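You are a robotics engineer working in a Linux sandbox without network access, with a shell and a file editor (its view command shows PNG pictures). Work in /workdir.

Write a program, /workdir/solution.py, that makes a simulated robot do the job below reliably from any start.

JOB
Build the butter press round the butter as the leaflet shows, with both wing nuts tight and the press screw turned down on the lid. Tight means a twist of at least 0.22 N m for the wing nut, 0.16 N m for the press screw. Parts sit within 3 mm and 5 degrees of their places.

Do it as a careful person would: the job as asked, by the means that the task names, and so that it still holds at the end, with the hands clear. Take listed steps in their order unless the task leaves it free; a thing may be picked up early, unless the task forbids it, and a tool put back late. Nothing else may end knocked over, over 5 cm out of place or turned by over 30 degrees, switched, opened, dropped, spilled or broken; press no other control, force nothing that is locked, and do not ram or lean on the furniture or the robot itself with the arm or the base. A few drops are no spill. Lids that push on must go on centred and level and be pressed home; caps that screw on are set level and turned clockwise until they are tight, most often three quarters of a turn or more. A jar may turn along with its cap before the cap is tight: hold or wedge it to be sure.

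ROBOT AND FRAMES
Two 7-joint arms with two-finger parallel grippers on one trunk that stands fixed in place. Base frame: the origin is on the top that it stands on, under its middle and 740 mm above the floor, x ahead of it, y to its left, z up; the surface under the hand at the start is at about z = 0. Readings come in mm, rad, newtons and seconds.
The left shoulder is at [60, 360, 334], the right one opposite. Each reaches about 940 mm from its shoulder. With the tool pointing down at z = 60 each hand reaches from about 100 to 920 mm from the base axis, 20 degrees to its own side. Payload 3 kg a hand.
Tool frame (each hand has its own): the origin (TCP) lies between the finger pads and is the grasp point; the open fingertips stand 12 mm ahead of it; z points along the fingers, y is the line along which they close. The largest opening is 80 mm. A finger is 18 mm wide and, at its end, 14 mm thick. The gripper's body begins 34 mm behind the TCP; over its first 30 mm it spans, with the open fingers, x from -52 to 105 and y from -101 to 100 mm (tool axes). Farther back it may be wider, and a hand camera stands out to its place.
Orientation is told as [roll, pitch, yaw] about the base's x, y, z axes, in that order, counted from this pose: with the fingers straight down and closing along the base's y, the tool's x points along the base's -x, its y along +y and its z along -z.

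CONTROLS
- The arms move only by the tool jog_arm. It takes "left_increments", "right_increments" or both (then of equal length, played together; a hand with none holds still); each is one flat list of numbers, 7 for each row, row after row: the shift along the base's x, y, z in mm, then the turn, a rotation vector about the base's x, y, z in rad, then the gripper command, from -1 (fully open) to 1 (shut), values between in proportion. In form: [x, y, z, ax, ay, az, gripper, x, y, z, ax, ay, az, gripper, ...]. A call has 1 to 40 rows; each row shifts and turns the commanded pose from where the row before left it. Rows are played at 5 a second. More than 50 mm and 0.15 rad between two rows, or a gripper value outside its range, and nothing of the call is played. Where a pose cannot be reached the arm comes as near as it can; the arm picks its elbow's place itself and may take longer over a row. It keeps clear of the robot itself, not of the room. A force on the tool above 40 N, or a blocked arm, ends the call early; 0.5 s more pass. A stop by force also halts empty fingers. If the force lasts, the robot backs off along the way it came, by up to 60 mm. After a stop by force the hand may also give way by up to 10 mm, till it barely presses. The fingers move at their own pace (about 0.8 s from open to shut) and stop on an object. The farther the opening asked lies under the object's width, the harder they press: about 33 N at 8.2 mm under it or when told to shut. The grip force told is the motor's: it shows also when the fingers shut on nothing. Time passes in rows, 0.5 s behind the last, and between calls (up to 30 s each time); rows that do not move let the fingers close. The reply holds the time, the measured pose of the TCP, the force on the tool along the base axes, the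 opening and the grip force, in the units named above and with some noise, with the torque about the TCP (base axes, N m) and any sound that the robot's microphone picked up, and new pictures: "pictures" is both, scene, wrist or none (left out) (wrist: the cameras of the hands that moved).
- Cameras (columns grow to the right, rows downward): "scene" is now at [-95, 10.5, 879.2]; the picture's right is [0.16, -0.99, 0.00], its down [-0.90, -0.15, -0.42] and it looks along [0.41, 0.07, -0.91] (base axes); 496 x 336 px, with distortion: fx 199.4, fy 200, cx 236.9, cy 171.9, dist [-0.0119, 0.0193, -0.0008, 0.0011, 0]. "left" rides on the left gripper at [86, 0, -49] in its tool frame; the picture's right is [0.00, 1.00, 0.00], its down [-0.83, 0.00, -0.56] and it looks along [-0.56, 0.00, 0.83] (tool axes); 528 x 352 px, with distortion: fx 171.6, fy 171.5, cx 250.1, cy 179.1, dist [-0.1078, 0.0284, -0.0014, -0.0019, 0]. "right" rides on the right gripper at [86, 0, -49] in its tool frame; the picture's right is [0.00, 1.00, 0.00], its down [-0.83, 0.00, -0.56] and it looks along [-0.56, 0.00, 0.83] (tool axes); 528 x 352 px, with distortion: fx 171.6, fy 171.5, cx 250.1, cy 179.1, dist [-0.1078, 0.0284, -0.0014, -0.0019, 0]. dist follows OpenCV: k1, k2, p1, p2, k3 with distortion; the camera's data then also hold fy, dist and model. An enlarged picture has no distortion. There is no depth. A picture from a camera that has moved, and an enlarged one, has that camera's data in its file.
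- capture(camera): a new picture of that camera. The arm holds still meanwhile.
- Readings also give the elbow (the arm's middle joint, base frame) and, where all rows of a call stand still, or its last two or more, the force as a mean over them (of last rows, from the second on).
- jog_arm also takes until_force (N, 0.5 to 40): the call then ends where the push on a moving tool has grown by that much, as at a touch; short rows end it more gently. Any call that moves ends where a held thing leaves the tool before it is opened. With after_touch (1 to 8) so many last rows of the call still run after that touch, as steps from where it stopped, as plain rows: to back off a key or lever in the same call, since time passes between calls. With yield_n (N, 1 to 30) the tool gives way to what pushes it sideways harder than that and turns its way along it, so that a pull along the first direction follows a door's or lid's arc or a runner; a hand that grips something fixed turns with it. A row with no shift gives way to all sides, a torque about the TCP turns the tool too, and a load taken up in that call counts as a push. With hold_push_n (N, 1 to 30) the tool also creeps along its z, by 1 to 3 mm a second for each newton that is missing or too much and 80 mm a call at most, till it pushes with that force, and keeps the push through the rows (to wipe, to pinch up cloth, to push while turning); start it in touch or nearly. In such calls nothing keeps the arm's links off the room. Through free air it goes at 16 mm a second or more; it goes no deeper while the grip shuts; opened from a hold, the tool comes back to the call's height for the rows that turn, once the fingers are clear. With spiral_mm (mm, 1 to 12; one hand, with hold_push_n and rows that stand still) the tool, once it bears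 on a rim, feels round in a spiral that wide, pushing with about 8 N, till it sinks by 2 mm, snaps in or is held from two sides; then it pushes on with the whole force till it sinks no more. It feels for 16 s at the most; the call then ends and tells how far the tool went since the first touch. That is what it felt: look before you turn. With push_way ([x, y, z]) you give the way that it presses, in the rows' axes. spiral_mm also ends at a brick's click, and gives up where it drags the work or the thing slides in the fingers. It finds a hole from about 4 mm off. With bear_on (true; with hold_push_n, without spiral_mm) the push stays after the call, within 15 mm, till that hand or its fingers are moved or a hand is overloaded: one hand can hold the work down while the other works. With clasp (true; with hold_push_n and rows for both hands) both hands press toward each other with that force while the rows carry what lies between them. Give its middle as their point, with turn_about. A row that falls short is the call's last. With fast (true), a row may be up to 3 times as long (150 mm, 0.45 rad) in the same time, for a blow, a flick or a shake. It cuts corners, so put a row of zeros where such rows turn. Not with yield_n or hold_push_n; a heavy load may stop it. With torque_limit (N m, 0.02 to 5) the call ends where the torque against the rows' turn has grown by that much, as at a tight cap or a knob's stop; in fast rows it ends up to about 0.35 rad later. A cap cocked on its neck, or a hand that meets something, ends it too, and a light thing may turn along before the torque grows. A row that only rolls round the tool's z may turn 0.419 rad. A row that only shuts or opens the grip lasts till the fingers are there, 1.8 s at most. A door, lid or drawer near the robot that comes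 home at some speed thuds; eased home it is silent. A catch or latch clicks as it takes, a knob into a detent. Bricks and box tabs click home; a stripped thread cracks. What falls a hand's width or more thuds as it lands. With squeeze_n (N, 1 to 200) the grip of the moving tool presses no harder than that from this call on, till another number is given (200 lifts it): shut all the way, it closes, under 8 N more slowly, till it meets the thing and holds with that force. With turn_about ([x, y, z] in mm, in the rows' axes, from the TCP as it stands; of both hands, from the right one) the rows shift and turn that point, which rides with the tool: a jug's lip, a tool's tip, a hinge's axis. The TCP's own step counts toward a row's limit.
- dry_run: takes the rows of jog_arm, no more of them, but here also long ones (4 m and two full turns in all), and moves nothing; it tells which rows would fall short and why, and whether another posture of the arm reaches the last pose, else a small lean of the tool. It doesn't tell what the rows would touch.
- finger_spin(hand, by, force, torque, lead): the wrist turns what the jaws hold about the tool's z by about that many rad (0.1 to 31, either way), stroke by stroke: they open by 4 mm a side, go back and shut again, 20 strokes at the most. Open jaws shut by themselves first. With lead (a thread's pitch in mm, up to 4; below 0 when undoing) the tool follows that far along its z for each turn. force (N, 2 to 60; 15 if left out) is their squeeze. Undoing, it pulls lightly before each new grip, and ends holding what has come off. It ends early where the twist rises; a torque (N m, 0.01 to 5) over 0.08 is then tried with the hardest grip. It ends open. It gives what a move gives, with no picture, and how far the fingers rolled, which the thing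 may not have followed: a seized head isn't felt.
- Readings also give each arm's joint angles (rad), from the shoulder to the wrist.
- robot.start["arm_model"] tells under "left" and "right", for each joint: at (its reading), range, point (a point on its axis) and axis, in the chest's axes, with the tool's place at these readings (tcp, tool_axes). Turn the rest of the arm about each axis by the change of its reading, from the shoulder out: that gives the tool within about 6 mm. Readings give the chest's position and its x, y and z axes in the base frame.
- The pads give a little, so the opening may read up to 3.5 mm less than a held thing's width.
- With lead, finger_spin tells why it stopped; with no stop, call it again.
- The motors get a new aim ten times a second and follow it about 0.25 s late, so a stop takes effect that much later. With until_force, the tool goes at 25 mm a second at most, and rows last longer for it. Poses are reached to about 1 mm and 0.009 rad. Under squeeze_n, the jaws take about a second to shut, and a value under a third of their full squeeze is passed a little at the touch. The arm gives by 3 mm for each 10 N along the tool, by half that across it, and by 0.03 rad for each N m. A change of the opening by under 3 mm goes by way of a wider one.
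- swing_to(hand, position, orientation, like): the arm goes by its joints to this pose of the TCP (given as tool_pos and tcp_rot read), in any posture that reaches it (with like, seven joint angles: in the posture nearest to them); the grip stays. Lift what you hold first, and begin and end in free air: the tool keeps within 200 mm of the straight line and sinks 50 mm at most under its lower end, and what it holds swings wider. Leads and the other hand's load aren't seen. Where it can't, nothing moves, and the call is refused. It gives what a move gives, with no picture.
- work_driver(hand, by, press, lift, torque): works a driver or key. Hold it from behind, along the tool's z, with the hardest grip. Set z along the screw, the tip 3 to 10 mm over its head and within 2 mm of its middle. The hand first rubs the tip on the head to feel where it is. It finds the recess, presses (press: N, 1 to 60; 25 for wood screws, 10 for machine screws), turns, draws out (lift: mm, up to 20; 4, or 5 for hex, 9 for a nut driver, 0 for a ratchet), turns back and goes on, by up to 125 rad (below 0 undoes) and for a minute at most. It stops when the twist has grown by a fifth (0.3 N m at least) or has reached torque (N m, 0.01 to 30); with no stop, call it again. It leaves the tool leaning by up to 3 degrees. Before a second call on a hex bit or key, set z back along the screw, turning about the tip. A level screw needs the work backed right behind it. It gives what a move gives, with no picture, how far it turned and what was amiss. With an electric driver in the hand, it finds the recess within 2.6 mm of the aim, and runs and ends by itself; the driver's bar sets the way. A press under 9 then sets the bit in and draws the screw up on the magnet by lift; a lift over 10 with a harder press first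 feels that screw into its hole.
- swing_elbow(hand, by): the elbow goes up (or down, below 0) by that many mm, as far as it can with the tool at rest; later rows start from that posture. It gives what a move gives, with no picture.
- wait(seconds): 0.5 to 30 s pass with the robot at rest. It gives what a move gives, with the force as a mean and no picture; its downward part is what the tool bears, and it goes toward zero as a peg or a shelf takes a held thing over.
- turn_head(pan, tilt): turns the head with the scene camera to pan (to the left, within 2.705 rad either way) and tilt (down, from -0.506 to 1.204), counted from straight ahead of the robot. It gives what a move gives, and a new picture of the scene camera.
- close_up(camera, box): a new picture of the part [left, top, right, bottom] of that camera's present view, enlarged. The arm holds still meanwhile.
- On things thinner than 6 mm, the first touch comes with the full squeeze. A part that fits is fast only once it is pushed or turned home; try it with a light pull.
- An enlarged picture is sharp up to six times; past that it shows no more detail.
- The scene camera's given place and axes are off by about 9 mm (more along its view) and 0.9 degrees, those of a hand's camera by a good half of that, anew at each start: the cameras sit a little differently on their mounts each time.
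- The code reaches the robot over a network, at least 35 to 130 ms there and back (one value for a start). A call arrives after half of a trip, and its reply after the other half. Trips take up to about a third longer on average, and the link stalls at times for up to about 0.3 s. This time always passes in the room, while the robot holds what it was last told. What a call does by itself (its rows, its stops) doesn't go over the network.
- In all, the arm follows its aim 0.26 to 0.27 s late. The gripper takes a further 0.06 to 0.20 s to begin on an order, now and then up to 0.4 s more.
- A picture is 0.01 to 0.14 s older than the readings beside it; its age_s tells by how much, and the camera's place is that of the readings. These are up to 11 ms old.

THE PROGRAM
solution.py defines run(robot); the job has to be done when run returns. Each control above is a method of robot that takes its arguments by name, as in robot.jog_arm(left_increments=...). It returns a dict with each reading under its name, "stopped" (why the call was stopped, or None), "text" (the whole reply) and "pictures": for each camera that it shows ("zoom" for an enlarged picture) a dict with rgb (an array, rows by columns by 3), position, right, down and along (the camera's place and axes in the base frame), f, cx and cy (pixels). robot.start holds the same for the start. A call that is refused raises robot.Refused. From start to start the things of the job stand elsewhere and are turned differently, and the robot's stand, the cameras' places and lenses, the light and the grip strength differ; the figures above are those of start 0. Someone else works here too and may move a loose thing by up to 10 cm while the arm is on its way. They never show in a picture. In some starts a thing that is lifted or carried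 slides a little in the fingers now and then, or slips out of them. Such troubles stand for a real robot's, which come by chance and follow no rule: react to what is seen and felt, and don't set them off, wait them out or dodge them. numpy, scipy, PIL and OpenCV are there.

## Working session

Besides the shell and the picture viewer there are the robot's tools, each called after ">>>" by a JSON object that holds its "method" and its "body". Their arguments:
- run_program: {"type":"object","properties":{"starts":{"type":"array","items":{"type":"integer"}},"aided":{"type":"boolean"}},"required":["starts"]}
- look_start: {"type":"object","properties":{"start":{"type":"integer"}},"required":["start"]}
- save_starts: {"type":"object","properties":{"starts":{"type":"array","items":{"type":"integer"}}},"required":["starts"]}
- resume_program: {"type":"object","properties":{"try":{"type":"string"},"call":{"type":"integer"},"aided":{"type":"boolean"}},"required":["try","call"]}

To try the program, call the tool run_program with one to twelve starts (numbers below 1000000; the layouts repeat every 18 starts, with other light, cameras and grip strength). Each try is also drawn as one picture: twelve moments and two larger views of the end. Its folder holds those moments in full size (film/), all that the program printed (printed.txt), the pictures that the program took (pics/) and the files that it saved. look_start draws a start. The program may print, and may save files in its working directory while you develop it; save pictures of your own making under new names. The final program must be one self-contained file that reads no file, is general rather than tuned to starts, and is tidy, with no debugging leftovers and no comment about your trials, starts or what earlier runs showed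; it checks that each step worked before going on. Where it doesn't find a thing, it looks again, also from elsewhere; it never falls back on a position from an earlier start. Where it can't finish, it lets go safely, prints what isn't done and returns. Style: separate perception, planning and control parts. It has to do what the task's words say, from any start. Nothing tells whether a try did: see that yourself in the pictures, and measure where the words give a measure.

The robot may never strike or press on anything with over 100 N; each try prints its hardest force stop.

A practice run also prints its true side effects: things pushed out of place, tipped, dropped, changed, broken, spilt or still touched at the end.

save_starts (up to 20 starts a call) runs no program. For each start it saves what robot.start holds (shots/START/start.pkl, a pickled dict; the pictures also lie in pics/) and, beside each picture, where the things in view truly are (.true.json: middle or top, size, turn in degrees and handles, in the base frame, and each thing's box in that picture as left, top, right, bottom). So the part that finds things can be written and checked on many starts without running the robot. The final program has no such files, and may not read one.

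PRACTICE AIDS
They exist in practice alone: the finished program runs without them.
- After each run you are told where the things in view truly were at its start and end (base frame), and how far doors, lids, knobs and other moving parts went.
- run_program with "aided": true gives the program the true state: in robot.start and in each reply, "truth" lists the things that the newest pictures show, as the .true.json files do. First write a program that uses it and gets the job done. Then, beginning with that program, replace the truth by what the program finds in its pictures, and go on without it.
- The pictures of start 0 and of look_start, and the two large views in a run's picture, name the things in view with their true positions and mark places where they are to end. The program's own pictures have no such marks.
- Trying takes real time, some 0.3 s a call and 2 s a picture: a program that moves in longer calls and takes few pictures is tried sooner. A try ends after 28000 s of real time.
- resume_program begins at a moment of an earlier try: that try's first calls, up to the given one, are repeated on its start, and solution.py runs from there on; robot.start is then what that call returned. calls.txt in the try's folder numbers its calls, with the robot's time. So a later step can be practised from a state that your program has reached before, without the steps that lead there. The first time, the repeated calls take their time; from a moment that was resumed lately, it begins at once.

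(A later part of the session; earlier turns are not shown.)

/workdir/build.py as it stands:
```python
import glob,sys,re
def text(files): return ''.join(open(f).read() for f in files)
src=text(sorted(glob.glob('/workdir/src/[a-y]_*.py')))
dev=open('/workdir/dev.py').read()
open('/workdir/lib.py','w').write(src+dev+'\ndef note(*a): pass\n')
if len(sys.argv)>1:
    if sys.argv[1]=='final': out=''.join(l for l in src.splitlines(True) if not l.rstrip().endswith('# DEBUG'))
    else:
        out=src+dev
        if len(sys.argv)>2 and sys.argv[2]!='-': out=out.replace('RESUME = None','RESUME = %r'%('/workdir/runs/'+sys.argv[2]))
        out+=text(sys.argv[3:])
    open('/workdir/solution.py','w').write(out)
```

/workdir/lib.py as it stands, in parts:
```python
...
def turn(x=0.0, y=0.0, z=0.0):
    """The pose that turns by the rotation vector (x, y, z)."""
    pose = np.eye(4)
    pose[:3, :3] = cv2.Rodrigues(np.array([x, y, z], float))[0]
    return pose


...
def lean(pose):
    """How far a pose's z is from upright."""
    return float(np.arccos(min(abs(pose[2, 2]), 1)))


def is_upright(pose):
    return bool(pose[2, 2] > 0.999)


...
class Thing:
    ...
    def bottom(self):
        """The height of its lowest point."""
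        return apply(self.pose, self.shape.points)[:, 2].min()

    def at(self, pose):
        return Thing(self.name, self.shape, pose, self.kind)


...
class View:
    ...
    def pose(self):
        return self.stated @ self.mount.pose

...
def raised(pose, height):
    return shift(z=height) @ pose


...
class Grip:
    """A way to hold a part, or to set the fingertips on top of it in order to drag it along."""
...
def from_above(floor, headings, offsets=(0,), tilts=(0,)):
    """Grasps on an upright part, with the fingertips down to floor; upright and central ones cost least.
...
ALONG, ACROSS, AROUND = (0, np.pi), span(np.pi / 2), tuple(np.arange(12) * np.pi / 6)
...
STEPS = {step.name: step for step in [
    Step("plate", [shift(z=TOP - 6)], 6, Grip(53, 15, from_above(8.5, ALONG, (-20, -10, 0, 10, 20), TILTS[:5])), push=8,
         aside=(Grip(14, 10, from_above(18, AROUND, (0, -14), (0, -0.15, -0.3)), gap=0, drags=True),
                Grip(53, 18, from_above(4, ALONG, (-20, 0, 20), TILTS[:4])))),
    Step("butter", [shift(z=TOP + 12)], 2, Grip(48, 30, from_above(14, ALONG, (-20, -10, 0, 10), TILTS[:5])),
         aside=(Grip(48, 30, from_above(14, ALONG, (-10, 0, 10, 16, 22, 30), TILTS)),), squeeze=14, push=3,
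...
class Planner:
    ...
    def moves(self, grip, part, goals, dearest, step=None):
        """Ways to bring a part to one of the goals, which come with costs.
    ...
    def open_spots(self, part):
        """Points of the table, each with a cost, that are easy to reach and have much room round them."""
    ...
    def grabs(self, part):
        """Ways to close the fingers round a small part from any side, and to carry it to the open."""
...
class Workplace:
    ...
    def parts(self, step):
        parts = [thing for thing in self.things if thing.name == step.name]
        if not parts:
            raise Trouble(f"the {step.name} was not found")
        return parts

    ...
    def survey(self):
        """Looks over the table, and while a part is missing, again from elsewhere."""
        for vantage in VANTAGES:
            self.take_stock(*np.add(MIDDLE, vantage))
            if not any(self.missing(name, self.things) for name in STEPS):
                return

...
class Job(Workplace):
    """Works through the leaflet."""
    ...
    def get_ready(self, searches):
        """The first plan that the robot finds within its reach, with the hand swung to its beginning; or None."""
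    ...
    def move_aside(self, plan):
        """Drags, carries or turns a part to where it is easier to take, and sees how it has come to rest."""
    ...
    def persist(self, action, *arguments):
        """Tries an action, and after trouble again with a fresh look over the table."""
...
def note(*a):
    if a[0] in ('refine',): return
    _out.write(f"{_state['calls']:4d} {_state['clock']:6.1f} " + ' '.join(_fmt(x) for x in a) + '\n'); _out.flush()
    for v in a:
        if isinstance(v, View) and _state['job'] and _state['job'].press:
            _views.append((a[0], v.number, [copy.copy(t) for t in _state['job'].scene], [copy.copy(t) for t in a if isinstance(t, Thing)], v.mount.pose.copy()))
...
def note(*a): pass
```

>>> {"method": "run_program", "body": {"starts": [1,2,3,4], "aided": true}}

```text
start 1: the program ran to its end; ended at 418 s after 223 calls; force stops 0; side effects: none; picture: runs/043_start1/film.png
truly, at the start (base frame, mm): press board middle [292.0, 46.0, 79.0], turned -82.0 degrees; pattern plate middle [327.0, 257.0, 9.0], turned -110.0 degrees; butter block middle [295.0, 459.0, 24.0], turned -84.0 degrees; long mould side middle [419.0, 395.0, 45.0], turned -95.0 degrees; short mould end middle [444.0, -122.0, 40.0], turned -80.0 degrees; brass clamp middle [280.0, -141.0, 18.0], turned -92.0 degrees; long mould side middle [471.0, 391.0, 45.0], turned -95.0 degrees; short mould end middle [454.0, -181.0, 40.0], turned -80.0 degrees; brass clamp middle [234.0, -178.0, 18.0], turned -98.0 degrees; pressing lid middle [346.0, -229.0, 17.0], turned -85.0 degrees; crossbar middle [496.0, 72.0, 11.0], turned -90.0 degrees; wing nut middle [148.0, -194.0, 11.0], turned -110.0 degrees; wing nut middle [366.0, -328.0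, 11.0], turned -74.0 degrees; press screw middle [464.0, -239.0, 44.0], turned -80.0 degrees; leaflet middle [638.0, 70.0, 133.0], turned -90.0 degrees; grooved block middle [445.0, 393.0, 9.0], turned -95.0 degrees
truly, at the end (base frame, mm): press board middle [292.0, 46.0, 79.0], turned -82.0 degrees; pattern plate middle [327.0, 257.0, 9.0], turned -110.0 degrees; butter block middle [295.0, 459.0, 24.0], turned -84.0 degrees; long mould side middle [419.0, 395.0, 45.0], turned -95.0 degrees; short mould end middle [444.0, -122.0, 40.0], turned -80.0 degrees; brass clamp middle [280.0, -141.0, 18.0], turned -92.0 degrees; long mould side middle [471.0, 391.0, 45.0], turned -95.0 degrees; short mould end middle [454.0, -181.0, 40.0], turned -80.0 degrees; brass clamp middle [234.0, -178.0, 18.0], turned -98.0 degrees; pressing lid middle [346.0, -229.0, 17.0], turned -85.0 degrees; crossbar middle [496.0, 72.0, 11.0], turned -90.0 degrees; wing nut middle [148.0, -194.0, 11.0], turned -110.0 degrees; wing nut middle [420.0, -361.0, 11.0], turned 91.0 degrees; press screw middle [464.0, -239.0, 44.0], turned -80.0 degrees
Trouble: the nut is not where it was.

start 2: the program ran to its end; ended at 374 s after 197 calls; force stops 0; side effects: none; picture: runs/043_start2/film.png
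truly, at the start (base frame, mm): press board middle [278.0, 52.0, 79.0], turned -89.0 degrees; pattern plate middle [270.0, 290.0, 9.0], turned -98.0 degrees; butter block middle [241.0, 462.0, 24.0], turned -66.0 degrees; long mould side middle [415.0, 376.0, 45.0], turned -99.0 degrees; short mould end middle [470.0, -197.0, 40.0], turned -65.0 degrees; brass clamp middle [345.0, -125.0, 18.0], turned -82.0 degrees; long mould side middle [466.0, 368.0, 45.0], turned -99.0 degrees; short mould end middle [495.0, -252.0, 40.0], turned -65.0 degrees; brass clamp middle [185.0, -158.0, 18.0], turned -64.0 degrees; pressing lid middle [353.0, -243.0, 17.0], turned -97.0 degrees; crossbar middle [432.0, 101.0, 11.0], turned -68.0 degrees; wing nut middle [186.0, -235.0, 11.0], turned -86.0 degrees; wing nut middle [328.0, -360.0, 11.0], turned -83.0 degrees; press screw middle [519.0, -305.0, 44.0], turned -65.0 degrees; grooved block middle [440.0, 372.0, 9.0], turned -99.0 degrees; leaflet middle [638.0, 70.0, 133.0], turned -90.0 degrees
truly, at the end (base frame, mm): press board middle [278.0, 52.0, 79.0], turned -89.0 degrees; pattern plate middle [270.0, 290.0, 9.0], turned -98.0 degrees; butter block middle [241.0, 462.0, 24.0], turned -66.0 degrees; long mould side middle [415.0, 376.0, 45.0], turned -99.0 degrees; short mould end middle [470.0, -197.0, 40.0], turned -65.0 degrees; brass clamp middle [345.0, -125.0, 18.0], turned -82.0 degrees; long mould side middle [466.0, 368.0, 45.0], turned -99.0 degrees; short mould end middle [495.0, -252.0, 40.0], turned -65.0 degrees; brass clamp middle [185.0, -158.0, 18.0], turned -64.0 degrees; pressing lid middle [353.0, -243.0, 17.0], turned -97.0 degrees; crossbar middle [432.0, 101.0, 11.0], turned -68.0 degrees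; wing nut middle [186.0, -235.0, 11.0], turned -86.0 degrees; wing nut middle [320.0, -362.0, 11.0], turned -116.0 degrees; press screw middle [519.0, -305.0, 44.0], turned -65.0 degrees

start 3: the program ran to its end; ended at 418 s after 211 calls; force stops 0; side effects: none; picture: runs/043_start3/film.png
truly, at the start (base frame, mm): press board middle [322.0, 84.0, 79.0], turned -92.0 degrees; pattern plate middle [196.0, 185.0, 9.0], turned -91.0 degrees; butter block middle [276.0, 466.0, 24.0], turned -86.0 degrees; long mould side middle [417.0, 386.0, 45.0], turned -111.0 degrees; short mould end middle [450.0, -156.0, 40.0], turned -92.0 degrees; brass clamp middle [179.0, -101.0, 18.0], turned -78.0 degrees; long mould side middle [465.0, 367.0, 45.0], turned -111.0 degrees; short mould end middle [448.0, -216.0, 40.0], turned -92.0 degrees; brass clamp middle [188.0, -186.0, 18.0], turned -55.0 degrees; pressing lid middle [329.0, -291.0, 17.0], turned -104.0 degrees; crossbar middle [493.0, 60.0, 11.0], turned -91.0 degrees; wing nut middle [196.0, -260.0, 11.0], turned -119.0 degrees; wing nut middle [249.0, -316.0, 11.0], turned -79.0 degrees; press screw middle [447.0, -274.0, 44.0], turned -92.0 degrees; grooved block middle [441.0, 376.0, 9.0], turned -111.0 degrees; leaflet middle [629.0, 13.0, 133.0], turned -89.0 degrees
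truly, at the end (base frame, mm): press board middle [322.0, 84.0, 79.0], turned -92.0 degrees; pattern plate middle [196.0, 185.0, 9.0], turned -91.0 degrees; butter block middle [276.0, 466.0, 24.0], turned -86.0 degrees; long mould side middle [417.0, 386.0, 45.0], turned -111.0 degrees; short mould end middle [450.0, -156.0, 40.0], turned -92.0 degrees; brass clamp middle [179.0, -101.0, 18.0], turned -78.0 degrees; long mould side middle [465.0, 367.0, 45.0], turned -111.0 degrees; short mould end middle [448.0, -216.0, 40.0], turned -92.0 degrees; brass clamp middle [188.0, -186.0, 18.0], turned -55.0 degrees; pressing lid middle [329.0, -291.0, 17.0], turned -104.0 degrees; crossbar middle [493.0, 60.0, 11.0], turned -91.0 degrees; wing nut middle [196.0, -260.0, 11.0], turned -119.0 degrees; wing nut middle [319.0, -139.0, 11.0], turned -73.0 degrees; press screw middle [447.0, -274.0, 44.0], turned -92.0 degrees

start 4: the program ran to its end; ended at 400 s after 216 calls; force stops 0; side effects: none; picture: runs/043_start4/film.png
truly, at the start (base frame, mm): press board middle [317.0, 53.0, 79.0], turned -104.0 degrees; pattern plate middle [203.0, 275.0, 9.0], turned -60.0 degrees; butter block middle [276.0, 444.0, 24.0], turned -110.0 degrees; long mould side middle [429.0, 356.0, 45.0], turned -107.0 degrees; short mould end middle [480.0, -132.0, 40.0], turned -91.0 degrees; brass clamp middle [359.0, -124.0, 18.0], turned -102.0 degrees; long mould side middle [479.0, 342.0, 45.0], turned -107.0 degrees; short mould end middle [479.0, -192.0, 40.0], turned -91.0 degrees; brass clamp middle [209.0, -150.0, 18.0], turned -75.0 degrees; pressing lid middle [332.0, -251.0, 17.0], turned -92.0 degrees; crossbar middle [469.0, 56.0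, 11.0], turned -82.0 degrees; wing nut middle [229.0, -249.0, 11.0], turned -112.0 degrees; wing nut middle [181.0, -220.0, 11.0], turned -116.0 degrees; press screw middle [479.0, -250.0, 44.0], turned -91.0 degrees; grooved block middle [454.0, 349.0, 9.0], turned -107.0 degrees; leaflet middle [638.0, 70.0, 133.0], turned -90.0 degrees
truly, at the end (base frame, mm): press board middle [317.0, 53.0, 79.0], turned -104.0 degrees; pattern plate middle [203.0, 275.0, 9.0], turned -60.0 degrees; butter block middle [276.0, 444.0, 24.0], turned -110.0 degrees; long mould side middle [429.0, 356.0, 45.0], turned -107.0 degrees; short mould end middle [480.0, -132.0, 40.0], turned -91.0 degrees; brass clamp middle [359.0, -124.0, 18.0], turned -102.0 degrees; long mould side middle [479.0, 342.0, 45.0], turned -107.0 degrees; short mould end middle [479.0, -192.0, 40.0], turned -91.0 degrees; brass clamp middle [209.0, -150.0, 18.0], turned -75.0 degrees; pressing lid middle [332.0, -251.0, 17.0], turned -92.0 degrees; crossbar middle [469.0, 56.0, 11.0], turned -82.0 degrees; wing nut middle [174.0, -309.0, 11.0], turned -116.0 degrees; wing nut middle [161.0, 80.0, 11.0], turned -56.0 degrees; press screw middle [479.0, -250.0, 44.0], turned -91.0 degrees
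Trouble: the nut is not where it was.
Trouble: the arm fell short.
FAILED AttributeError("'NoneType' object has no attribute 'grip'")
```

```bash
cd /workdir && for s in 1 2 3 4; do echo == $s; ./lg 043_start$s 0 99999 200 'turn|creep|dry|detect|found|close look|calibr|lifted' | cut -c1-190; done
```

```text
== 1
  43   87.6 plan nut right pinchcarry 7.9 [3.4 -6.1 14.3] 0 0.15 [340.0 -360.0] [0 0 1]
  43   87.6 GRAB <nut [366.5 -326.9 -0] 106.2 err [0.50 1.12 -0] 0.2 t0> 38.3 0 [340.0 -360.0]
  48   95.2 gripped 14.4 [-0.44 0.50 -1.50]
  52  106.6 set down [0.32 0.69 0.10](-1 4 1)
  81  155.7 locate 0.37 0.86 <nut [339.8 -352.5 -1.24] -60.5 err [0.66 0.82 -1.24] -0.5 t0> [0.03 0 1] v75 v78 v81
  81  155.7 AFTER [<nut [149.2 -193.2 -0] 69.8 err [1.23 0.81 -0] -0.2 t0> <nut [339.7 -352.2 0] -60.5 err [0.66 0.82 0] -0.5 t0>]
  83  162.1 plan nut right pinchcarry 7.7 [-6.1 3.4 15.6] 0.15 0.16 [340.0 -360.0] [0 0 1]
  83  162.1 GRAB <nut [339.7 -352.2 0] -60.5 err [0.66 0.82 0] -0.5 t0> 23.9 0.15 [340.0 -360.0]
  88  169.8 gripped 17.1 [0.26 0.58 -0.62]
  92  176.4 set down [-0.47 -0.59 0.29](2 0 2)
 120  225.8 locate 0.37 0.86 <nut [339.8 -359.0 -0.72] -67.5 err [0.83 0.29 -0.72] -0.5 t0> [0.02 -0.01 1] v114 v117 v120
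 120  225.8 AFTER [<nut [149.3 -193.5 -0] 69.7 err [1.27 0.47 -0] -0.3 t0> <nut [339.8 -358.7 0] -67.5 err [0.83 0.29 0] -0.5 t0>]
 122  232.4 plan nut right pinchcarry 7.6 [-5.6 4.3 15.6] 0.15 0.15 [340.0 -360.0] [0 0 1]
 122  232.4 GRAB <nut [339.8 -358.7 0] -67.5 err [0.83 0.29 0] -0.5 t0> 28.5 0.15 [340.0 -360.0]
 127  240.1 gripped 17.4 [0.48 -0.91 -0.62]
 131  246.5 set down [-1.34 0.72 0.20](0 0 2)
 160  297.6 locate 0.37 0.87 <nut [339.6 -358.6 -0.90] 93.1 err [0.75 0.68 -0.91] 0.1 t0> [-0.03 0.01 1] v154 v157 v160
 160  297.6 AFTER [<nut [149.3 -193.4 -0] 69.8 err [1.28 0.64 -0] -0.2 t0> <nut [339.7 -358.3 0] 93.1 err [0.75 0.68 0] 0.1 t0>]
 162  305.1 plan nut right pinchcarry 7.6 [0 0 15.6] 0.15 0.14 [340.0 -360.0] [0 0 1]
 162  305.1 GRAB <nut [339.7 -358.3 0] 93.1 err [0.75 0.68 0] 0.1 t0> 38.8 0.15 [340.0 -360.0]
 164  307.9 TROUBLE the nut is not where it was [[356.8 -356.6 84.6]]
 184  348.1 plan nut right pinchcarry 7.7 [0 0 14.3] 0 0.31 [420.0 -360.0] [0 0 1]
 184  348.1 GRAB <nut [414.1 -369.6 -0] 91.5 err [1.15 0.45 -0] 0.5 t0> 23.3 0 [420.0 -360.0]
 189  355.6 gripped 16.9 [-1.61 1.77 0.60]
 193  361.5 set down [0.14 -0.88 0.10](1 -1 2)
 221  410.6 locate 0.36 0.87 <nut [420.9 -360.9 -1.08] -89.5 err [0.94 0.48 -1.09] -0.5 t0> [0.03 -0.01 1] v215 v218 v221
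 221  410.6 AFTER [<nut [149.2 -193.5 -0] 69.9 err [1.19 0.46 -0] -0.1 t0> <nut [420.9 -360.5 0] -89.5 err [0.94 0.48 -0] -0.5 t0>]
 223  417.9 END 495.2 37.9
== 2
  42   89.0 plan nut right pinchcarry 8.5 [5.6 -4.2 16.6] 0.30 0.16 [320.0 -360.0] [0 0 1]
  42   89.0 GRAB <nut [327.4 -358.7 -0] 96.5 err [-0.60 1.31 -0] -0.5 t0> 27.9 0.30 [320.0 -360.0]
  47   97.2 gripped 17.3 [0.91 -0.10 0.07]
  51  103.8 set down [-0.26 -0.18 0.40](0 0 1)
  79  156.5 locate 0.26 0.67 <nut [319.0 -360.7 -0.07] -100.9 err [-0.23 -0.30 -0.09] 0.1 t0> [-0.05 0.01 1] v73 v76 v79
  79  156.5 AFTER [<nut [185.0 -234.4 -0] 93.8 err [-1.04 0.62 -0] -0.2 t0> <nut [318.8 -361.3 0] -100.9 err [-0.23 -0.30 0] 0.1 t0>]
  81  163.2 plan nut right pinchcarry 8.8 [-5.8 3.9 17.2] 0.45 0.31 [320.0 -360.0] [0 0 1]
  81  163.2 GRAB <nut [318.8 -361.3 0] -100.9 err [-0.23 -0.30 0] 0.1 t0> 26.6 0.45 [320.0 -360.0]
  86  171.4 gripped 16.8 [-0.49 0.08 -0.06]
  90  177.8 set down [0.17 -0.37 0.20](0 0 -0)
 118  230.1 locate 0.31 0.75 <nut [319.8 -360.2 -0.13] -115.3 err [-0.42 0.33 -0.14] -0.3 t0> [-0.05 0 1] v112 v115 v118
 118  230.1 AFTER [<nut [184.9 -234.7 -0] 93.8 err [-1.07 0.35 -0] -0.2 t0> <nut [319.6 -360.7 0] -115.3 err [-0.42 0.33 0] -0.3 t0>]
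 120  236.3 plan nut right pinchcarry 8.8 [0 0 17.2] 0.45 0.39 [320.0 -360.0] [0 0 1]
 120  236.3 GRAB <nut [319.6 -360.7 0] -115.3 err [-0.42 0.33 0] -0.3 t0> 34.3 0.45 [320.0 -360.0]
 125  245.0 gripped 17.4 [0.75 0.23 -0.16]
 129  251.4 set down [0.15 -0.80 0.20](0 0 -4)
 157  299.6 locate 0.26 0.67 <nut [321.7 -360.2 0.35] -145.1 err [-0.31 -0.21 0.35] -0.1 t0> [0 0 1] v151 v154 v157
 157  299.6 AFTER [<nut [185.2 -234.1 -0] 94.1 err [-0.85 0.89 -0] 0.1 t0> <nut [321.7 -360.2 0] -145.1 err [-0.31 -0.21 0] -0.1 t0>]
 159  305.1 plan nut right pinchcarry 8.8 [0 0 17.2] 0.45 0.19 [320.0 -360.0] [0 0 1]
 159  305.1 GRAB <nut [321.7 -360.2 0] -145.1 err [-0.31 -0.21 0] -0.1 t0> 36.3 0.45 [320.0 -360.0]
 164  313.3 gripped 16.7 [0.40 -0.17 0.14]
 168  320.3 set down [0 0.33 0.20](0 0 3)
 196  368.1 locate 0.28 0.71 <nut [320.0 -361.7 0.05] -115.8 err [-0.22 -0.32 0.03] 0.2 t0> [-0.06 0 1] v190 v193 v196
 196  368.1 AFTER [<nut [184.9 -234.6 -0] 93.5 err [-1.07 0.36 -0] -0.5 t0> <nut [319.8 -362.3 0] -115.8 err [-0.22 -0.32 0] 0.2 t0>]
 197  373.7 END 428.6 26.8
== 3
  38   74.6 plan nut left pinchcarry 11.0 [0 0 14.3] 0 0.81 [260.0 -240.0] [0 0 1]
  38   74.6 GRAB <nut [250.4 -315.3 0] 100.9 err [1.37 0.70 0] -0.1 t0> 36.6 0 [260.0 -240.0]
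  43   83.0 gripped 16.9 [-0.97 -0.28 0.60]
  47   89.5 set down [1.27 -1.13 0.10](-1 -1 -1)
  80  149.2 locate 0.39 0.89 <nut [262.5 -239.9 -0.50] 78.2 err [0.54 1.06 -0.50] 0.2 t0> [0.01 0 1] v74 v77 v80
  80  149.2 AFTER [<nut [198.4 -258.6 0] 60.4 err [2.37 1.44 0] -0.6 t0> <nut [262.5 -239.9 0] 78.2 err [0.54 1.06 0] 0.2 t0>]
  86  173.0 plan nut left pinchcarry 9.2 [0 0 14.3] 0 0.32 [320.0 -140.0] [0 0 1]
  86  173.0 GRAB <nut [262.5 -239.9 0] 78.2 err [0.54 1.06 0] 0.2 t0> 30.7 0 [320.0 -140.0]
  91  181.0 gripped 16.6 [-0.01 -0.64 0]
  96  195.4 set down [-0.67 -0.22 0.10](0 0 -3)
 129  256.2 locate 0.40 0.88 <nut [320.0 -139.7 0.11] -93.3 err [1.13 1.22 0.11] 0.7 t0> [0 -0.01 1] v123 v126 v129
 129  256.2 AFTER [<nut [198.0 -258.9 0] 60.8 err [2.03 1.13 0] -0.2 t0> <nut [320.1 -139.8 0] -93.3 err [1.13 1.22 0] 0.7 t0>]
 131  267.4 plan nut right pinchcarry 7.1 [0 0 14.3] 0 0.19 [320.0 -140.0] [0 0 1]
 131  267.4 GRAB <nut [320.1 -139.8 0] -93.3 err [1.13 1.22 0] 0.7 t0> 30.6 0 [320.0 -140.0]
 136  275.2 gripped 16.9 [-0.23 -0.58 0.50]
 141  293.9 set down [1.34 -0.60 0.20](0 -3 -3)
 169  340.7 locate 0.39 0.88 <nut [321.2 -139.8 -0.68] -103.0 err [1.28 1.13 -0.68] 0.0 t0> [0 -0.01 1] v163 v166 v169
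 169  340.7 AFTER [<nut [197.3 -259.7 -0] 60.9 err [1.30 0.34 -0] -0.1 t0> <nut [321.3 -139.9 0] -103.0 err [1.28 1.13 0] 0.0 t0>]
 171  347.5 plan nut right pinchcarry 7.3 [0 0 16.6] 0.30 0.37 [320.0 -140.0] [0 0 1]
 171  347.5 GRAB <nut [321.3 -139.9 0] -103.0 err [1.28 1.13 0] 0.0 t0> 37.3 0.30 [320.0 -140.0]
 176  355.3 gripped 17.0 [-0.58 -0.04 -0.13]
 180  361.3 set down [-0.24 -0.45 0.40](-1 -1 -1)
 208  407.4 locate 0.40 0.87 <nut [319.3 -138.1 -0.34] -72.6 err [0.42 0.84 -0.34] 0.4 t0> [-0.01 -0.01 1] v202 v205 v208
 208  407.4 AFTER [<nut [197.0 -260.2 -0] 61.0 err [0.99 -0.16 -0] 0.0 t0> <nut [319.4 -138.2 0] -72.6 err [0.42 0.84 0] 0.4 t0>]
 211  417.5 END 517.5 32.1
== 4
  38   75.7 plan nut left pinchcarry 10.0 [0 0 14.3] 0 0.97 [240.0 -240.0] [0 0 1]
  38   75.7 GRAB <nut [229.1 -249.3 0] 67.3 err [0.06 -0.35 0] -0.7 t0> 28.4 0 [240.0 -240.0]
  43   84.0 gripped 16.7 [0.48 -0.70 -0.50]
  47   90.2 set down [0.05 0.23 -0](0 0 -0)
  80  150.0 locate 0.29 0.73 <nut [239.5 -239.8 0.01] 62.9 err [-0.43 0.15 0.01] -1.1 t0> [0 0 1] v74 v77 v80
  80  150.0 AFTER [<nut [179.0 -220.4 0] 62.8 err [-2 -0.38 0] -1.2 t0> <nut [239.6 -239.9 0] 62.9 err [-0.43 0.15 0] -1.1 t0>]
  86  170.0 plan nut left pinchcarry 10.2 [-3.2 6.2 14.3] 0 0.95 [240.0 -260.0] [0 0 1]
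  86  170.0 GRAB <nut [239.6 -239.9 0] 62.9 err [-0.43 0.15 0] -1.1 t0> 38.8 0 [240.0 -260.0]
  88  173.5 TROUBLE the nut is not where it was [[231.9 -240.0 84.2]]
 110  220.4 plan nut left pinchcarry 11.7 [0 0 14.3] 0 0.11 [160.0 80.0] [0 0 1]
 110  220.4 GRAB <nut [179.5 -220.1 0] 62.5 err [-1.49 -0.12 0] -1.5 t0> 25.7 0 [160.0 80.0]
 115  228.8 gripped 16.6 [0.24 -0.78 -0]
 119  238.9 set down [1.23 0.03 0.30](-5 0 1)
 148  290.6 locate 0.38 0.88 <nut [160.7 79.9 -1.74] -56.1 err [-0.29 -0.15 -1.74] -0.1 t0> [0 0 1] v142 v145 v148
 148  290.6 AFTER [<nut [174.2 -307.0 0] 103.9 err [0.23 0.02 0] -0.1 t0> <nut [160.7 79.9 0] -56.1 err [-0.29 -0.15 0] -0.1 t0>]
 153  306.2   no nut right 14.3 [-3.4 -6.1 17.6] 0.75 0
 155  307.9   no nut right 12.4 [3.6 -6.0 17.6] 0.75 0.04
 157  309.1   no nut right 14.8 [0 0 17.6] 0.75 0
 159  310.0   no nut right 15.2 [0 0 17.4] 0.85 0.11
 161  312.1   no nut right 14.8 [-3.4 -6.1 17.4] 0.85 0.12
 163  313.7 plan nut right pinchcarry 15.3 [3.6 -6.0 17.4] 0.85 0.18 [300.0 -380.0] [0 0 1]
 163  313.7 GRAB <nut [174.2 -307.0 0] 103.9 err [0.23 0.02 0] -0.1 t0> 37.6 0.85 [300.0 -380.0]
 168  322.9 gripped 16.6 [-0.07 -0.52 -0.34]
 169  323.9 TROUBLE the arm fell short [[179.6 -301.8 19.9]]
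 202  380.0 locate 0.27 0.67 <nut [174.0 -308.8 1.03] 62.5 err [-0.04 0.01 1.03] -1.5 t0> [0.02 0 1] v196 v199 v202
 204  387.8   no nut right 15.2 [0 0 17.4] 0.85 0.14
 206  388.8   no nut right 15.3 [0 0 17.4] 0.85 0.12
 208  389.9   no nut right 12.4 [4.7 -5.2 17.6] 0.75 0.05
 210  390.9   no nut right 13.4 [5.9 -3.8 17.6] 0.75 0.05
 212  392.2   no nut right 13.3 [3.2 -6.2 17.6] 0.75 0.03
 214  393.5   no nut right 15.9 [0 0 17.4] 0.85 0.15
AttributeError: 'NoneType' object has no attribute 'grip'

 216  399.8 END 469.4 29.0
```

```bash
cd /workdir && cat > x14.py <<'E'
def _work(self):
    self.persist(self.calibrate); self.survey()
    step = STEPS['nut']
    rng = np.random.default_rng(int(abs(self.press.pose[0, 3]) * 10))
    pick = lambda: min(self.parts(step), key=lambda p: (is_upright(p.pose), -p.pose[0, 3]))
    def once(k):
        nut = pick()
        if is_upright(nut.pose):
            planner = self.planner(step)
            goals = []
            for cost, spot in planner.open_spots(nut):
                for yaw in AROUND:
                    p = spot @ turn(z=yaw) @ turn(x=1.15)
                    goals.append((cost, raised(p, 3 - nut.at(p).bottom())))
            grip = Grip(41, 25, from_above(4, ACROSS, (0,), (0.85,)), slants=True)
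            plan = self.get_ready([planner.moves(grip, nut, goals, 40)])
            if plan: self.move_aside(plan)
            nut = pick()
        plans = list(itertools.islice(self.planner(step).grabs(nut), 60))
        rng.shuffle(plans)
        plan = self.get_ready([iter(plans)])
        note('GRAB', nut, plan.grip.width, lean(plan.pick), plan.goal[:2, 3])
        self.move_aside(plan)
        note('AFTER', self.parts(step))
    for k in range(4):
        self.persist(once, k)
Job.work = _work
E
python build.py dev - x14.py
```

```text
(no output)
```

>>> {"method": "run_program", "body": {"starts": [1,2,3], "aided": true}}

```text
start 1: the program ran to its end; ended at 370 s after 198 calls; force stops 0; side effects: none; picture: runs/044_start1/film.png
truly, at the start (base frame, mm): press board middle [292.0, 46.0, 79.0], turned -82.0 degrees; pattern plate middle [327.0, 257.0, 9.0], turned -110.0 degrees; butter block middle [295.0, 459.0, 24.0], turned -84.0 degrees; long mould side middle [419.0, 395.0, 45.0], turned -95.0 degrees; short mould end middle [444.0, -122.0, 40.0], turned -80.0 degrees; brass clamp middle [280.0, -141.0, 18.0], turned -92.0 degrees; long mould side middle [471.0, 391.0, 45.0], turned -95.0 degrees; short mould end middle [454.0, -181.0, 40.0], turned -80.0 degrees; brass clamp middle [234.0, -178.0, 18.0], turned -98.0 degrees; pressing lid middle [346.0, -229.0, 17.0], turned -85.0 degrees; crossbar middle [496.0, 72.0, 11.0], turned -90.0 degrees; wing nut middle [148.0, -194.0, 11.0], turned -110.0 degrees; wing nut middle [366.0, -328.0, 11.0], turned -74.0 degrees; press screw middle [464.0, -239.0, 44.0], turned -80.0 degrees; leaflet middle [638.0, 70.0, 133.0], turned -90.0 degrees; grooved block middle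 [445.0, 393.0, 9.0], turned -95.0 degrees
truly, at the end (base frame, mm): press board middle [292.0, 46.0, 79.0], turned -82.0 degrees; pattern plate middle [327.0, 257.0, 9.0], turned -110.0 degrees; butter block middle [295.0, 459.0, 24.0], turned -84.0 degrees; long mould side middle [419.0, 395.0, 45.0], turned -95.0 degrees; short mould end middle [444.0, -122.0, 40.0], turned -80.0 degrees; brass clamp middle [280.0, -141.0, 18.0], turned -92.0 degrees; long mould side middle [471.0, 391.0, 45.0], turned -95.0 degrees; short mould end middle [454.0, -181.0, 40.0], turned -80.0 degrees; brass clamp middle [234.0, -178.0, 18.0], turned -98.0 degrees; pressing lid middle [346.0, -229.0, 17.0], turned -85.0 degrees; crossbar middle [496.0, 72.0, 11.0], turned -90.0 degrees; wing nut middle [148.0, -194.0, 11.0], turned -110.0 degrees; wing nut middle [340.0, -360.0, 11.0], turned 59.0 degrees; press screw middle [464.0, -239.0, 44.0], turned -80.0 degrees

start 2: the program ran to its end; ended at 380 s after 197 calls; force stops 0; side effects: none; picture: runs/044_start2/film.png
truly, at the start (base frame, mm): press board middle [278.0, 52.0, 79.0], turned -89.0 degrees; pattern plate middle [270.0, 290.0, 9.0], turned -98.0 degrees; butter block middle [241.0, 462.0, 24.0], turned -66.0 degrees; long mould side middle [415.0, 376.0, 45.0], turned -99.0 degrees; short mould end middle [470.0, -197.0, 40.0], turned -65.0 degrees; brass clamp middle [345.0, -125.0, 18.0], turned -82.0 degrees; long mould side middle [466.0, 368.0, 45.0], turned -99.0 degrees; short mould end middle [495.0, -252.0, 40.0], turned -65.0 degrees; brass clamp middle [185.0, -158.0, 18.0], turned -64.0 degrees; pressing lid middle [353.0, -243.0, 17.0], turned -97.0 degrees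; crossbar middle [432.0, 101.0, 11.0], turned -68.0 degrees; wing nut middle [186.0, -235.0, 11.0], turned -86.0 degrees; wing nut middle [328.0, -360.0, 11.0], turned -83.0 degrees; press screw middle [519.0, -305.0, 44.0], turned -65.0 degrees; grooved block middle [440.0, 372.0, 9.0], turned -99.0 degrees; leaflet middle [638.0, 70.0, 133.0], turned -90.0 degrees
truly, at the end (base frame, mm): press board middle [278.0, 52.0, 79.0], turned -89.0 degrees; pattern plate middle [270.0, 290.0, 9.0], turned -98.0 degrees; butter block middle [241.0, 462.0, 24.0], turned -66.0 degrees; long mould side middle [415.0, 376.0, 45.0], turned -99.0 degrees; short mould end middle [470.0, -197.0, 40.0], turned -65.0 degrees; brass clamp middle [345.0, -125.0, 18.0], turned -82.0 degrees; long mould side middle [466.0, 368.0, 45.0], turned -99.0 degrees; short mould end middle [495.0, -252.0, 40.0], turned -65.0 degrees; brass clamp middle [185.0, -158.0, 18.0], turned -64.0 degrees; pressing lid middle [353.0, -243.0, 17.0], turned -97.0 degrees; crossbar middle [432.0, 101.0, 11.0], turned -68.0 degrees; wing nut middle [186.0, -235.0, 11.0], turned -86.0 degrees; wing nut middle [332.0, -378.0, 11.0], turned -21.0 degrees; press screw middle [519.0, -305.0, 44.0], turned -65.0 degrees

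start 3: the program ran to its end; ended at 686 s after 351 calls; force stops 0; side effects: none; picture: runs/044_start3/film.png
truly, at the start (base frame, mm): press board middle [322.0, 84.0, 79.0], turned -92.0 degrees; pattern plate middle [196.0, 185.0, 9.0], turned -91.0 degrees; butter block middle [276.0, 466.0, 24.0], turned -86.0 degrees; long mould side middle [417.0, 386.0, 45.0], turned -111.0 degrees; short mould end middle [450.0, -156.0, 40.0], turned -92.0 degrees; brass clamp middle [179.0, -101.0, 18.0], turned -78.0 degrees; long mould side middle [465.0, 367.0, 45.0], turned -111.0 degrees; short mould end middle [448.0, -216.0, 40.0], turned -92.0 degrees; brass clamp middle [188.0, -186.0, 18.0], turned -55.0 degrees; pressing lid middle [329.0, -291.0, 17.0], turned -104.0 degrees; crossbar middle [493.0, 60.0, 11.0], turned -91.0 degrees; wing nut middle [196.0, -260.0, 11.0], turned -119.0 degrees; wing nut middle [249.0, -316.0, 11.0], turned -79.0 degrees; press screw middle [447.0, -274.0, 44.0], turned -92.0 degrees; grooved block middle [441.0, 376.0, 9.0], turned -111.0 degrees; leaflet middle [629.0, 13.0, 133.0], turned -89.0 degrees
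truly, at the end (base frame, mm): press board middle [322.0, 84.0, 79.0], turned -92.0 degrees; pattern plate middle [196.0, 185.0, 9.0], turned -91.0 degrees; butter block middle [276.0, 466.0, 24.0], turned -86.0 degrees; long mould side middle [417.0, 386.0, 45.0], turned -111.0 degrees; short mould end middle [450.0, -156.0, 40.0], turned -92.0 degrees; brass clamp middle [179.0, -101.0, 18.0], turned -78.0 degrees; long mould side middle [465.0, 367.0, 45.0], turned -111.0 degrees; short mould end middle [448.0, -216.0, 40.0], turned -92.0 degrees; brass clamp middle [188.0, -186.0, 18.0], turned -55.0 degrees; pressing lid middle [329.0, -291.0, 17.0], turned -104.0 degrees; crossbar middle [493.0, 60.0, 11.0], turned -91.0 degrees; wing nut middle [196.0, -258.0, 11.0], turned -102.0 degrees; wing nut middle [321.0, -140.0, 11.0], turned 45.0 degrees; press screw middle [447.0, -274.0, 44.0], turned -92.0 degrees
Trouble: the hand met something on its way.
Trouble: the hand met something on its way.
Trouble: the part slipped out of the fingers.
Trouble: the part slipped out of the fingers.
```

```bash
cd /workdir; for s in 1 2 3; do echo == $s; ./lg 044_start$s 0 99999 200 'turn|creep|dry|detect|found|close look|calibr|lifted|AFTER' | cut -c1-170; done
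```

```text
== 1
  43   88.9 plan nut right pinchcarry 7.7 [0 0 15.6] 0.15 0.18 [340.0 -360.0] [0 0 1]
  43   88.9 GRAB <nut [366.3 -327.4 -0] 105.9 err [0.31 0.65 -0] -0.1 t0> 37.7 0.15 [340.0 -360.0]
  48   96.4 gripped 16.9 [-0.91 0.44 -0.82]
  52  102.5 set down [0.51 0.46 -0.10](1 2 3)
  80  147.8 locate 0.37 0.85 <nut [339.5 -358.8 -0.66] 137.6 err [0.47 0.26 -0.66] -0.4 t0> [0 0 1] v74 v77 v80
  82  155.0 plan nut right pinchcarry 7.2 [0 0 15.6] 0.15 0.16 [340.0 -360.0] [0 0 1]
  82  155.0 GRAB <nut [339.5 -358.7 0] 137.6 err [0.47 0.26 -0] -0.4 t0> 33.3 0.15 [340.0 -360.0]
  87  162.8 gripped 17.1 [0.59 0.21 -0.62]
  91  169.3 set down [-0.40 0.51 0](0 0 -1)
 119  215.3 locate 0.36 0.85 <nut [341.4 -359.6 -0.92] 118.3 err [0.48 0.39 -0.92] -0.7 t0> [0 0.01 1] v113 v116 v119
 121  225.3 plan nut right pinchcarry 7.6 [0 0 15.6] 0.15 0.15 [340.0 -360.0] [0 0 1]
 121  225.3 GRAB <nut [341.5 -359.6 0] 118.3 err [0.48 0.39 0] -0.7 t0> 17.4 0.15 [340.0 -360.0]
 126  233.1 gripped 17.4 [-1.36 0.60 0.38]
 130  242.1 set down [0.56 0.05 0.20](1 2 -2)
 158  291.4 locate 0.37 0.82 <nut [341.3 -359.6 -0.54] 177.5 err [0.39 0.25 -0.54] -0.5 t0> [0.01 -0.01 1] v152 v155 v158
 160  300.3 plan nut right pinchcarry 7.4 [0 0 15.6] 0.15 0.15 [340.0 -360.0] [0 0 1]
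 160  300.3 GRAB <nut [341.4 -359.7 0] 177.5 err [0.39 0.25 -0] -0.5 t0> 25.7 0.15 [340.0 -360.0]
 165  307.9 gripped 16.8 [-0.07 0.63 -0.82]
 169  316.8 set down [-0.43 0.09 0.50](2 4 -1)
 197  365.2 locate 0.37 0.86 <nut [340.3 -359.8 -0.79] -121.2 err [0.37 0.06 -0.79] -0.2 t0> [-0.01 -0.01 1] v191 v194 v197
 198  370.2 END 465.5 34.2
== 2
  42   89.8 plan nut right pinchcarry 8.3 [0 0 16.6] 0.30 0.17 [320.0 -360.0] [0 0 1]
  42   89.8 GRAB <nut [327.2 -359.1 -0] 96.2 err [-0.79 0.89 -0] -0.8 t0> 17.4 0.30 [320.0 -360.0]
  47   98.8 gripped 16.9 [0.56 -0.42 -0.23]
  51  105.9 set down [0.50 0.07 0.20](0 0 -3)
  79  156.1 locate 0.31 0.75 <nut [320.1 -360.1 0.13] 95.3 err [0.04 0.42 0.12] 0.3 t0> [0.05 -0.01 1] v73 v76 v79
  81  166.2 plan nut right pinchcarry 9.2 [0 0 15.6] 0.15 0.06 [320.0 -360.0] [0 0 1]
  81  166.2 GRAB <nut [320.0 -360.6 0] 95.3 err [0.04 0.42 0] 0.3 t0> 17.3 0.15 [320.0 -360.0]
  86  174.3 gripped 16.7 [-0.20 0.33 0.48]
  90  181.3 set down [0.38 -0.55 0.20](0 0 -2)
 118  232.6 locate 0.31 0.75 <nut [320.6 -360.4 -0.07] 95.8 err [-0.43 -0.08 -0.09] -0.2 t0> [0.06 -0.01 1] v112 v115 v118
 120  238.5 plan nut right pinchcarry 9.4 [6.5 -2.48 16.6] 0.30 0.16 [320.0 -360.0] [0 0 1]
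 120  238.5 GRAB <nut [320.6 -361.1 0] 95.8 err [-0.43 -0.08 0] -0.2 t0> 18.5 0.30 [320.0 -360.0]
 125  246.7 gripped 17.0 [0.39 0.34 -0.03]
 129  253.7 set down [0.02 -0.68 0.17](3 -5 -1)
 157  302.9 locate 0.30 0.74 <nut [319.7 -360.7 0.28] -84.8 err [-0.27 0.13 0.28] 0.2 t0> [-0.02 0 1] v151 v154 v157
 159  311.1 plan nut right pinchcarry 8.7 [2.42 6.6 17.2] 0.45 0.43 [340.0 -380.0] [0 0 1]
 159  311.1 GRAB <nut [319.7 -360.9 0] -84.8 err [-0.27 0.13 -0] 0.2 t0> 40.3 0.45 [340.0 -380.0]
 164  319.7 gripped 38.8 [0.23 0.11 0.14]
 168  326.2 set down [-0.27 0.38 0.30](2 0 -0)
 196  375.1 locate 0.31 0.72 <nut [331.2 -377.5 0.96] 158.4 err [-0.72 0.37 0.96] -0.6 t0> [0.01 -0.01 1] v190 v193 v196
 197  380.2 END 463.0 28.3
== 3
  38   78.7 plan nut left pinchcarry 11.3 [0 0 14.3] 0 0.81 [260.0 -240.0] [0 0 1]
  38   78.7 GRAB <nut [250.3 -315.4 0] 101.0 err [1.31 0.64 0] -0.0 t0> 36.6 0 [260.0 -240.0]
  39   81.5 stop stopped in row 10 (left hand): the arm was blocked (arm near the other arm); the commanded pose is now the measured one [261.2 -312.6 196.9] [1.10 0.30 0
  39   81.5 TROUBLE the hand met something on its way [[261.2 -312.6 196.9]]
  62  124.7 plan nut left pinchcarry 10.9 [0 0 14.3] 0 0.40 [260.0 -240.0] [0 0 1]
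  62  124.7 GRAB <nut [250.2 -315.5 0] 100.6 err [1.18 0.50 0] -0.4 t0> 40.5 0 [260.0 -240.0]
  63  127.5 stop stopped in row 10 (left hand): the arm was blocked (arm near the other arm); the commanded pose is now the measured one [253.6 -315.5 197.4] [0.40 0.30 -
  63  127.5 TROUBLE the hand met something on its way [[253.6 -315.5 197.4]]
  96  188.1 locate 0.40 0.89 <nut [249.6 -315.1 -0.22] -79.4 err [0.75 0.66 -0.22] -0.4 t0> [-0.02 -0.01 1] v90 v93 v96
 102  207.8 plan nut left pinchcarry 11.2 [0 0 14.3] 0 0.73 [320.0 -140.0] [0 0 1]
 102  207.8 GRAB <nut [249.7 -315.3 0] -79.4 err [0.75 0.66 0] -0.4 t0> 41.5 0 [320.0 -140.0]
 107  216.4 gripped 40.8 [-0.31 -0.22 0.40]
 109  221.7 TEXT jog_arm heard: thud
 109  221.7 stop stopped in row 14 (left hand): the held thing left the tool; the commanded pose is now the measured one [257.0 -299.2 145.5] [0.10 1 0.40] [0.02 -0.02 0.
 109  221.7 TROUBLE the part slipped out of the fingers [[257.0 -299.2 145.5]]
 142  282.4 locate 0.38 0.85 <nut [219.3 -201.6 -0.27] -6.9 err [1.20 0.39 -0.27] 0.1 t0> [0.01 0 1] v136 v139 v142
 148  301.0   no nut left 12.0 [6.9 -0.98 17.2] 0.45 0.32
 150  306.6 plan nut left pinchcarry 12.4 [0 0 15.6] 0.15 0.47 [320.0 -140.0] [0 0 1]
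 150  306.6 GRAB <nut [219.2 -201.6 0] -6.9 err [1.20 0.39 0] 0.1 t0> 28.7 0.15 [320.0 -140.0]
 155  314.6 gripped 17.1 [-0.35 0.69 -0.32]
 160  328.9 set down [0.12 -0.92 0.10](2 -2 0)
 193  389.2 locate 0.40 0.87 <nut [320.8 -139.8 0.06] -16.4 err [0.75 0.33 0.06] -0.4 t0> [0.01 -0.01 1] v187 v190 v193
 195  399.6 plan nut right pinchcarry 7.4 [0 0 14.3] 0 0.23 [320.0 -140.0] [0 0 1]
 195  399.6 GRAB <nut [320.7 -139.7 0] -16.4 err [0.75 0.33 0] -0.4 t0> 17.4 0 [320.0 -140.0]
 200  407.2 gripped 17.0 [0.27 -0.05 -0.80]
 204  417.2 set down [-0.35 0.58 0.10](5 -1 -3)
 232  466.6 locate 0.39 0.88 <nut [319.3 -138.9 -0.01] -137.1 err [1.28 1.07 -0.01] -0.1 t0> [0 0 1] v226 v229 v232
 234  473.3 plan nut right pinchcarry 7.3 [-0.26 7.0 14.3] 0 0.23 [320.0 -140.0] [0 0 1]
 234  473.3 GRAB <nut [319.3 -138.9 0] -137.1 err [1.28 1.07 -0] -0.1 t0> 41.6 0 [320.0 -140.0]
 239  481.6 gripped 41.1 [0.06 0.35 0.60]
 244  497.1 set down [0.42 0.52 2](3 -3 3)
 272  544.0 locate 0.39 0.88 <nut [320.8 -138.9 0.16] -135.7 err [0.81 1.05 0.16] 0.3 t0> [0 -0.01 1] v266 v269 v272
 274  551.6 plan nut right pinchcarry 7.3 [0 0 15.6] 0.15 0.26 [320.0 -140.0] [0 0 1]
 274  551.6 GRAB <nut [320.8 -139.0 0] -135.7 err [0.81 1.05 0] 0.3 t0> 41.5 0.15 [320.0 -140.0]
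 279  560.0 gripped 40.8 [0.57 0.09 0.18]
 281  563.9 stop stopped in row 8 (right hand): the held thing left the tool; the commanded pose is now the measured one [320.4 -138.6 146.8] [-0.80 0.10 0.40] [-0.01 -0.
 281  563.9 TROUBLE the part slipped out of the fingers [[320.4 -138.6 146.8]]
 309  609.0 locate 0.38 0.87 <nut [321.5 -137.2 0.14] -134.7 err [1.41 0.77 0.14] 0.3 t0> [0 0 1] v303 v306 v309
 311  617.2 plan nut right pinchcarry 6.3 [0 0 14.3] 0 0.25 [320.0 -140.0] [0 0 1]
 311  617.2 GRAB <nut [321.4 -137.2 0] -134.7 err [1.41 0.77 0] 0.3 t0> 17.3 0 [320.0 -140.0]
 316  625.8 gripped 16.4 [-0.73 0.14 -0.10]
 320  631.8 set down [0.29 0.13 0.20](0 0 1)
 348  676.8 locate 0.38 0.87 <nut [321.2 -139.5 0.18] -134.8 err [0.36 0.76 0.18] 0.2 t0> [0.03 0.01 1] v342 v345 v348
 351  686.1 END 846.8 54.5
```

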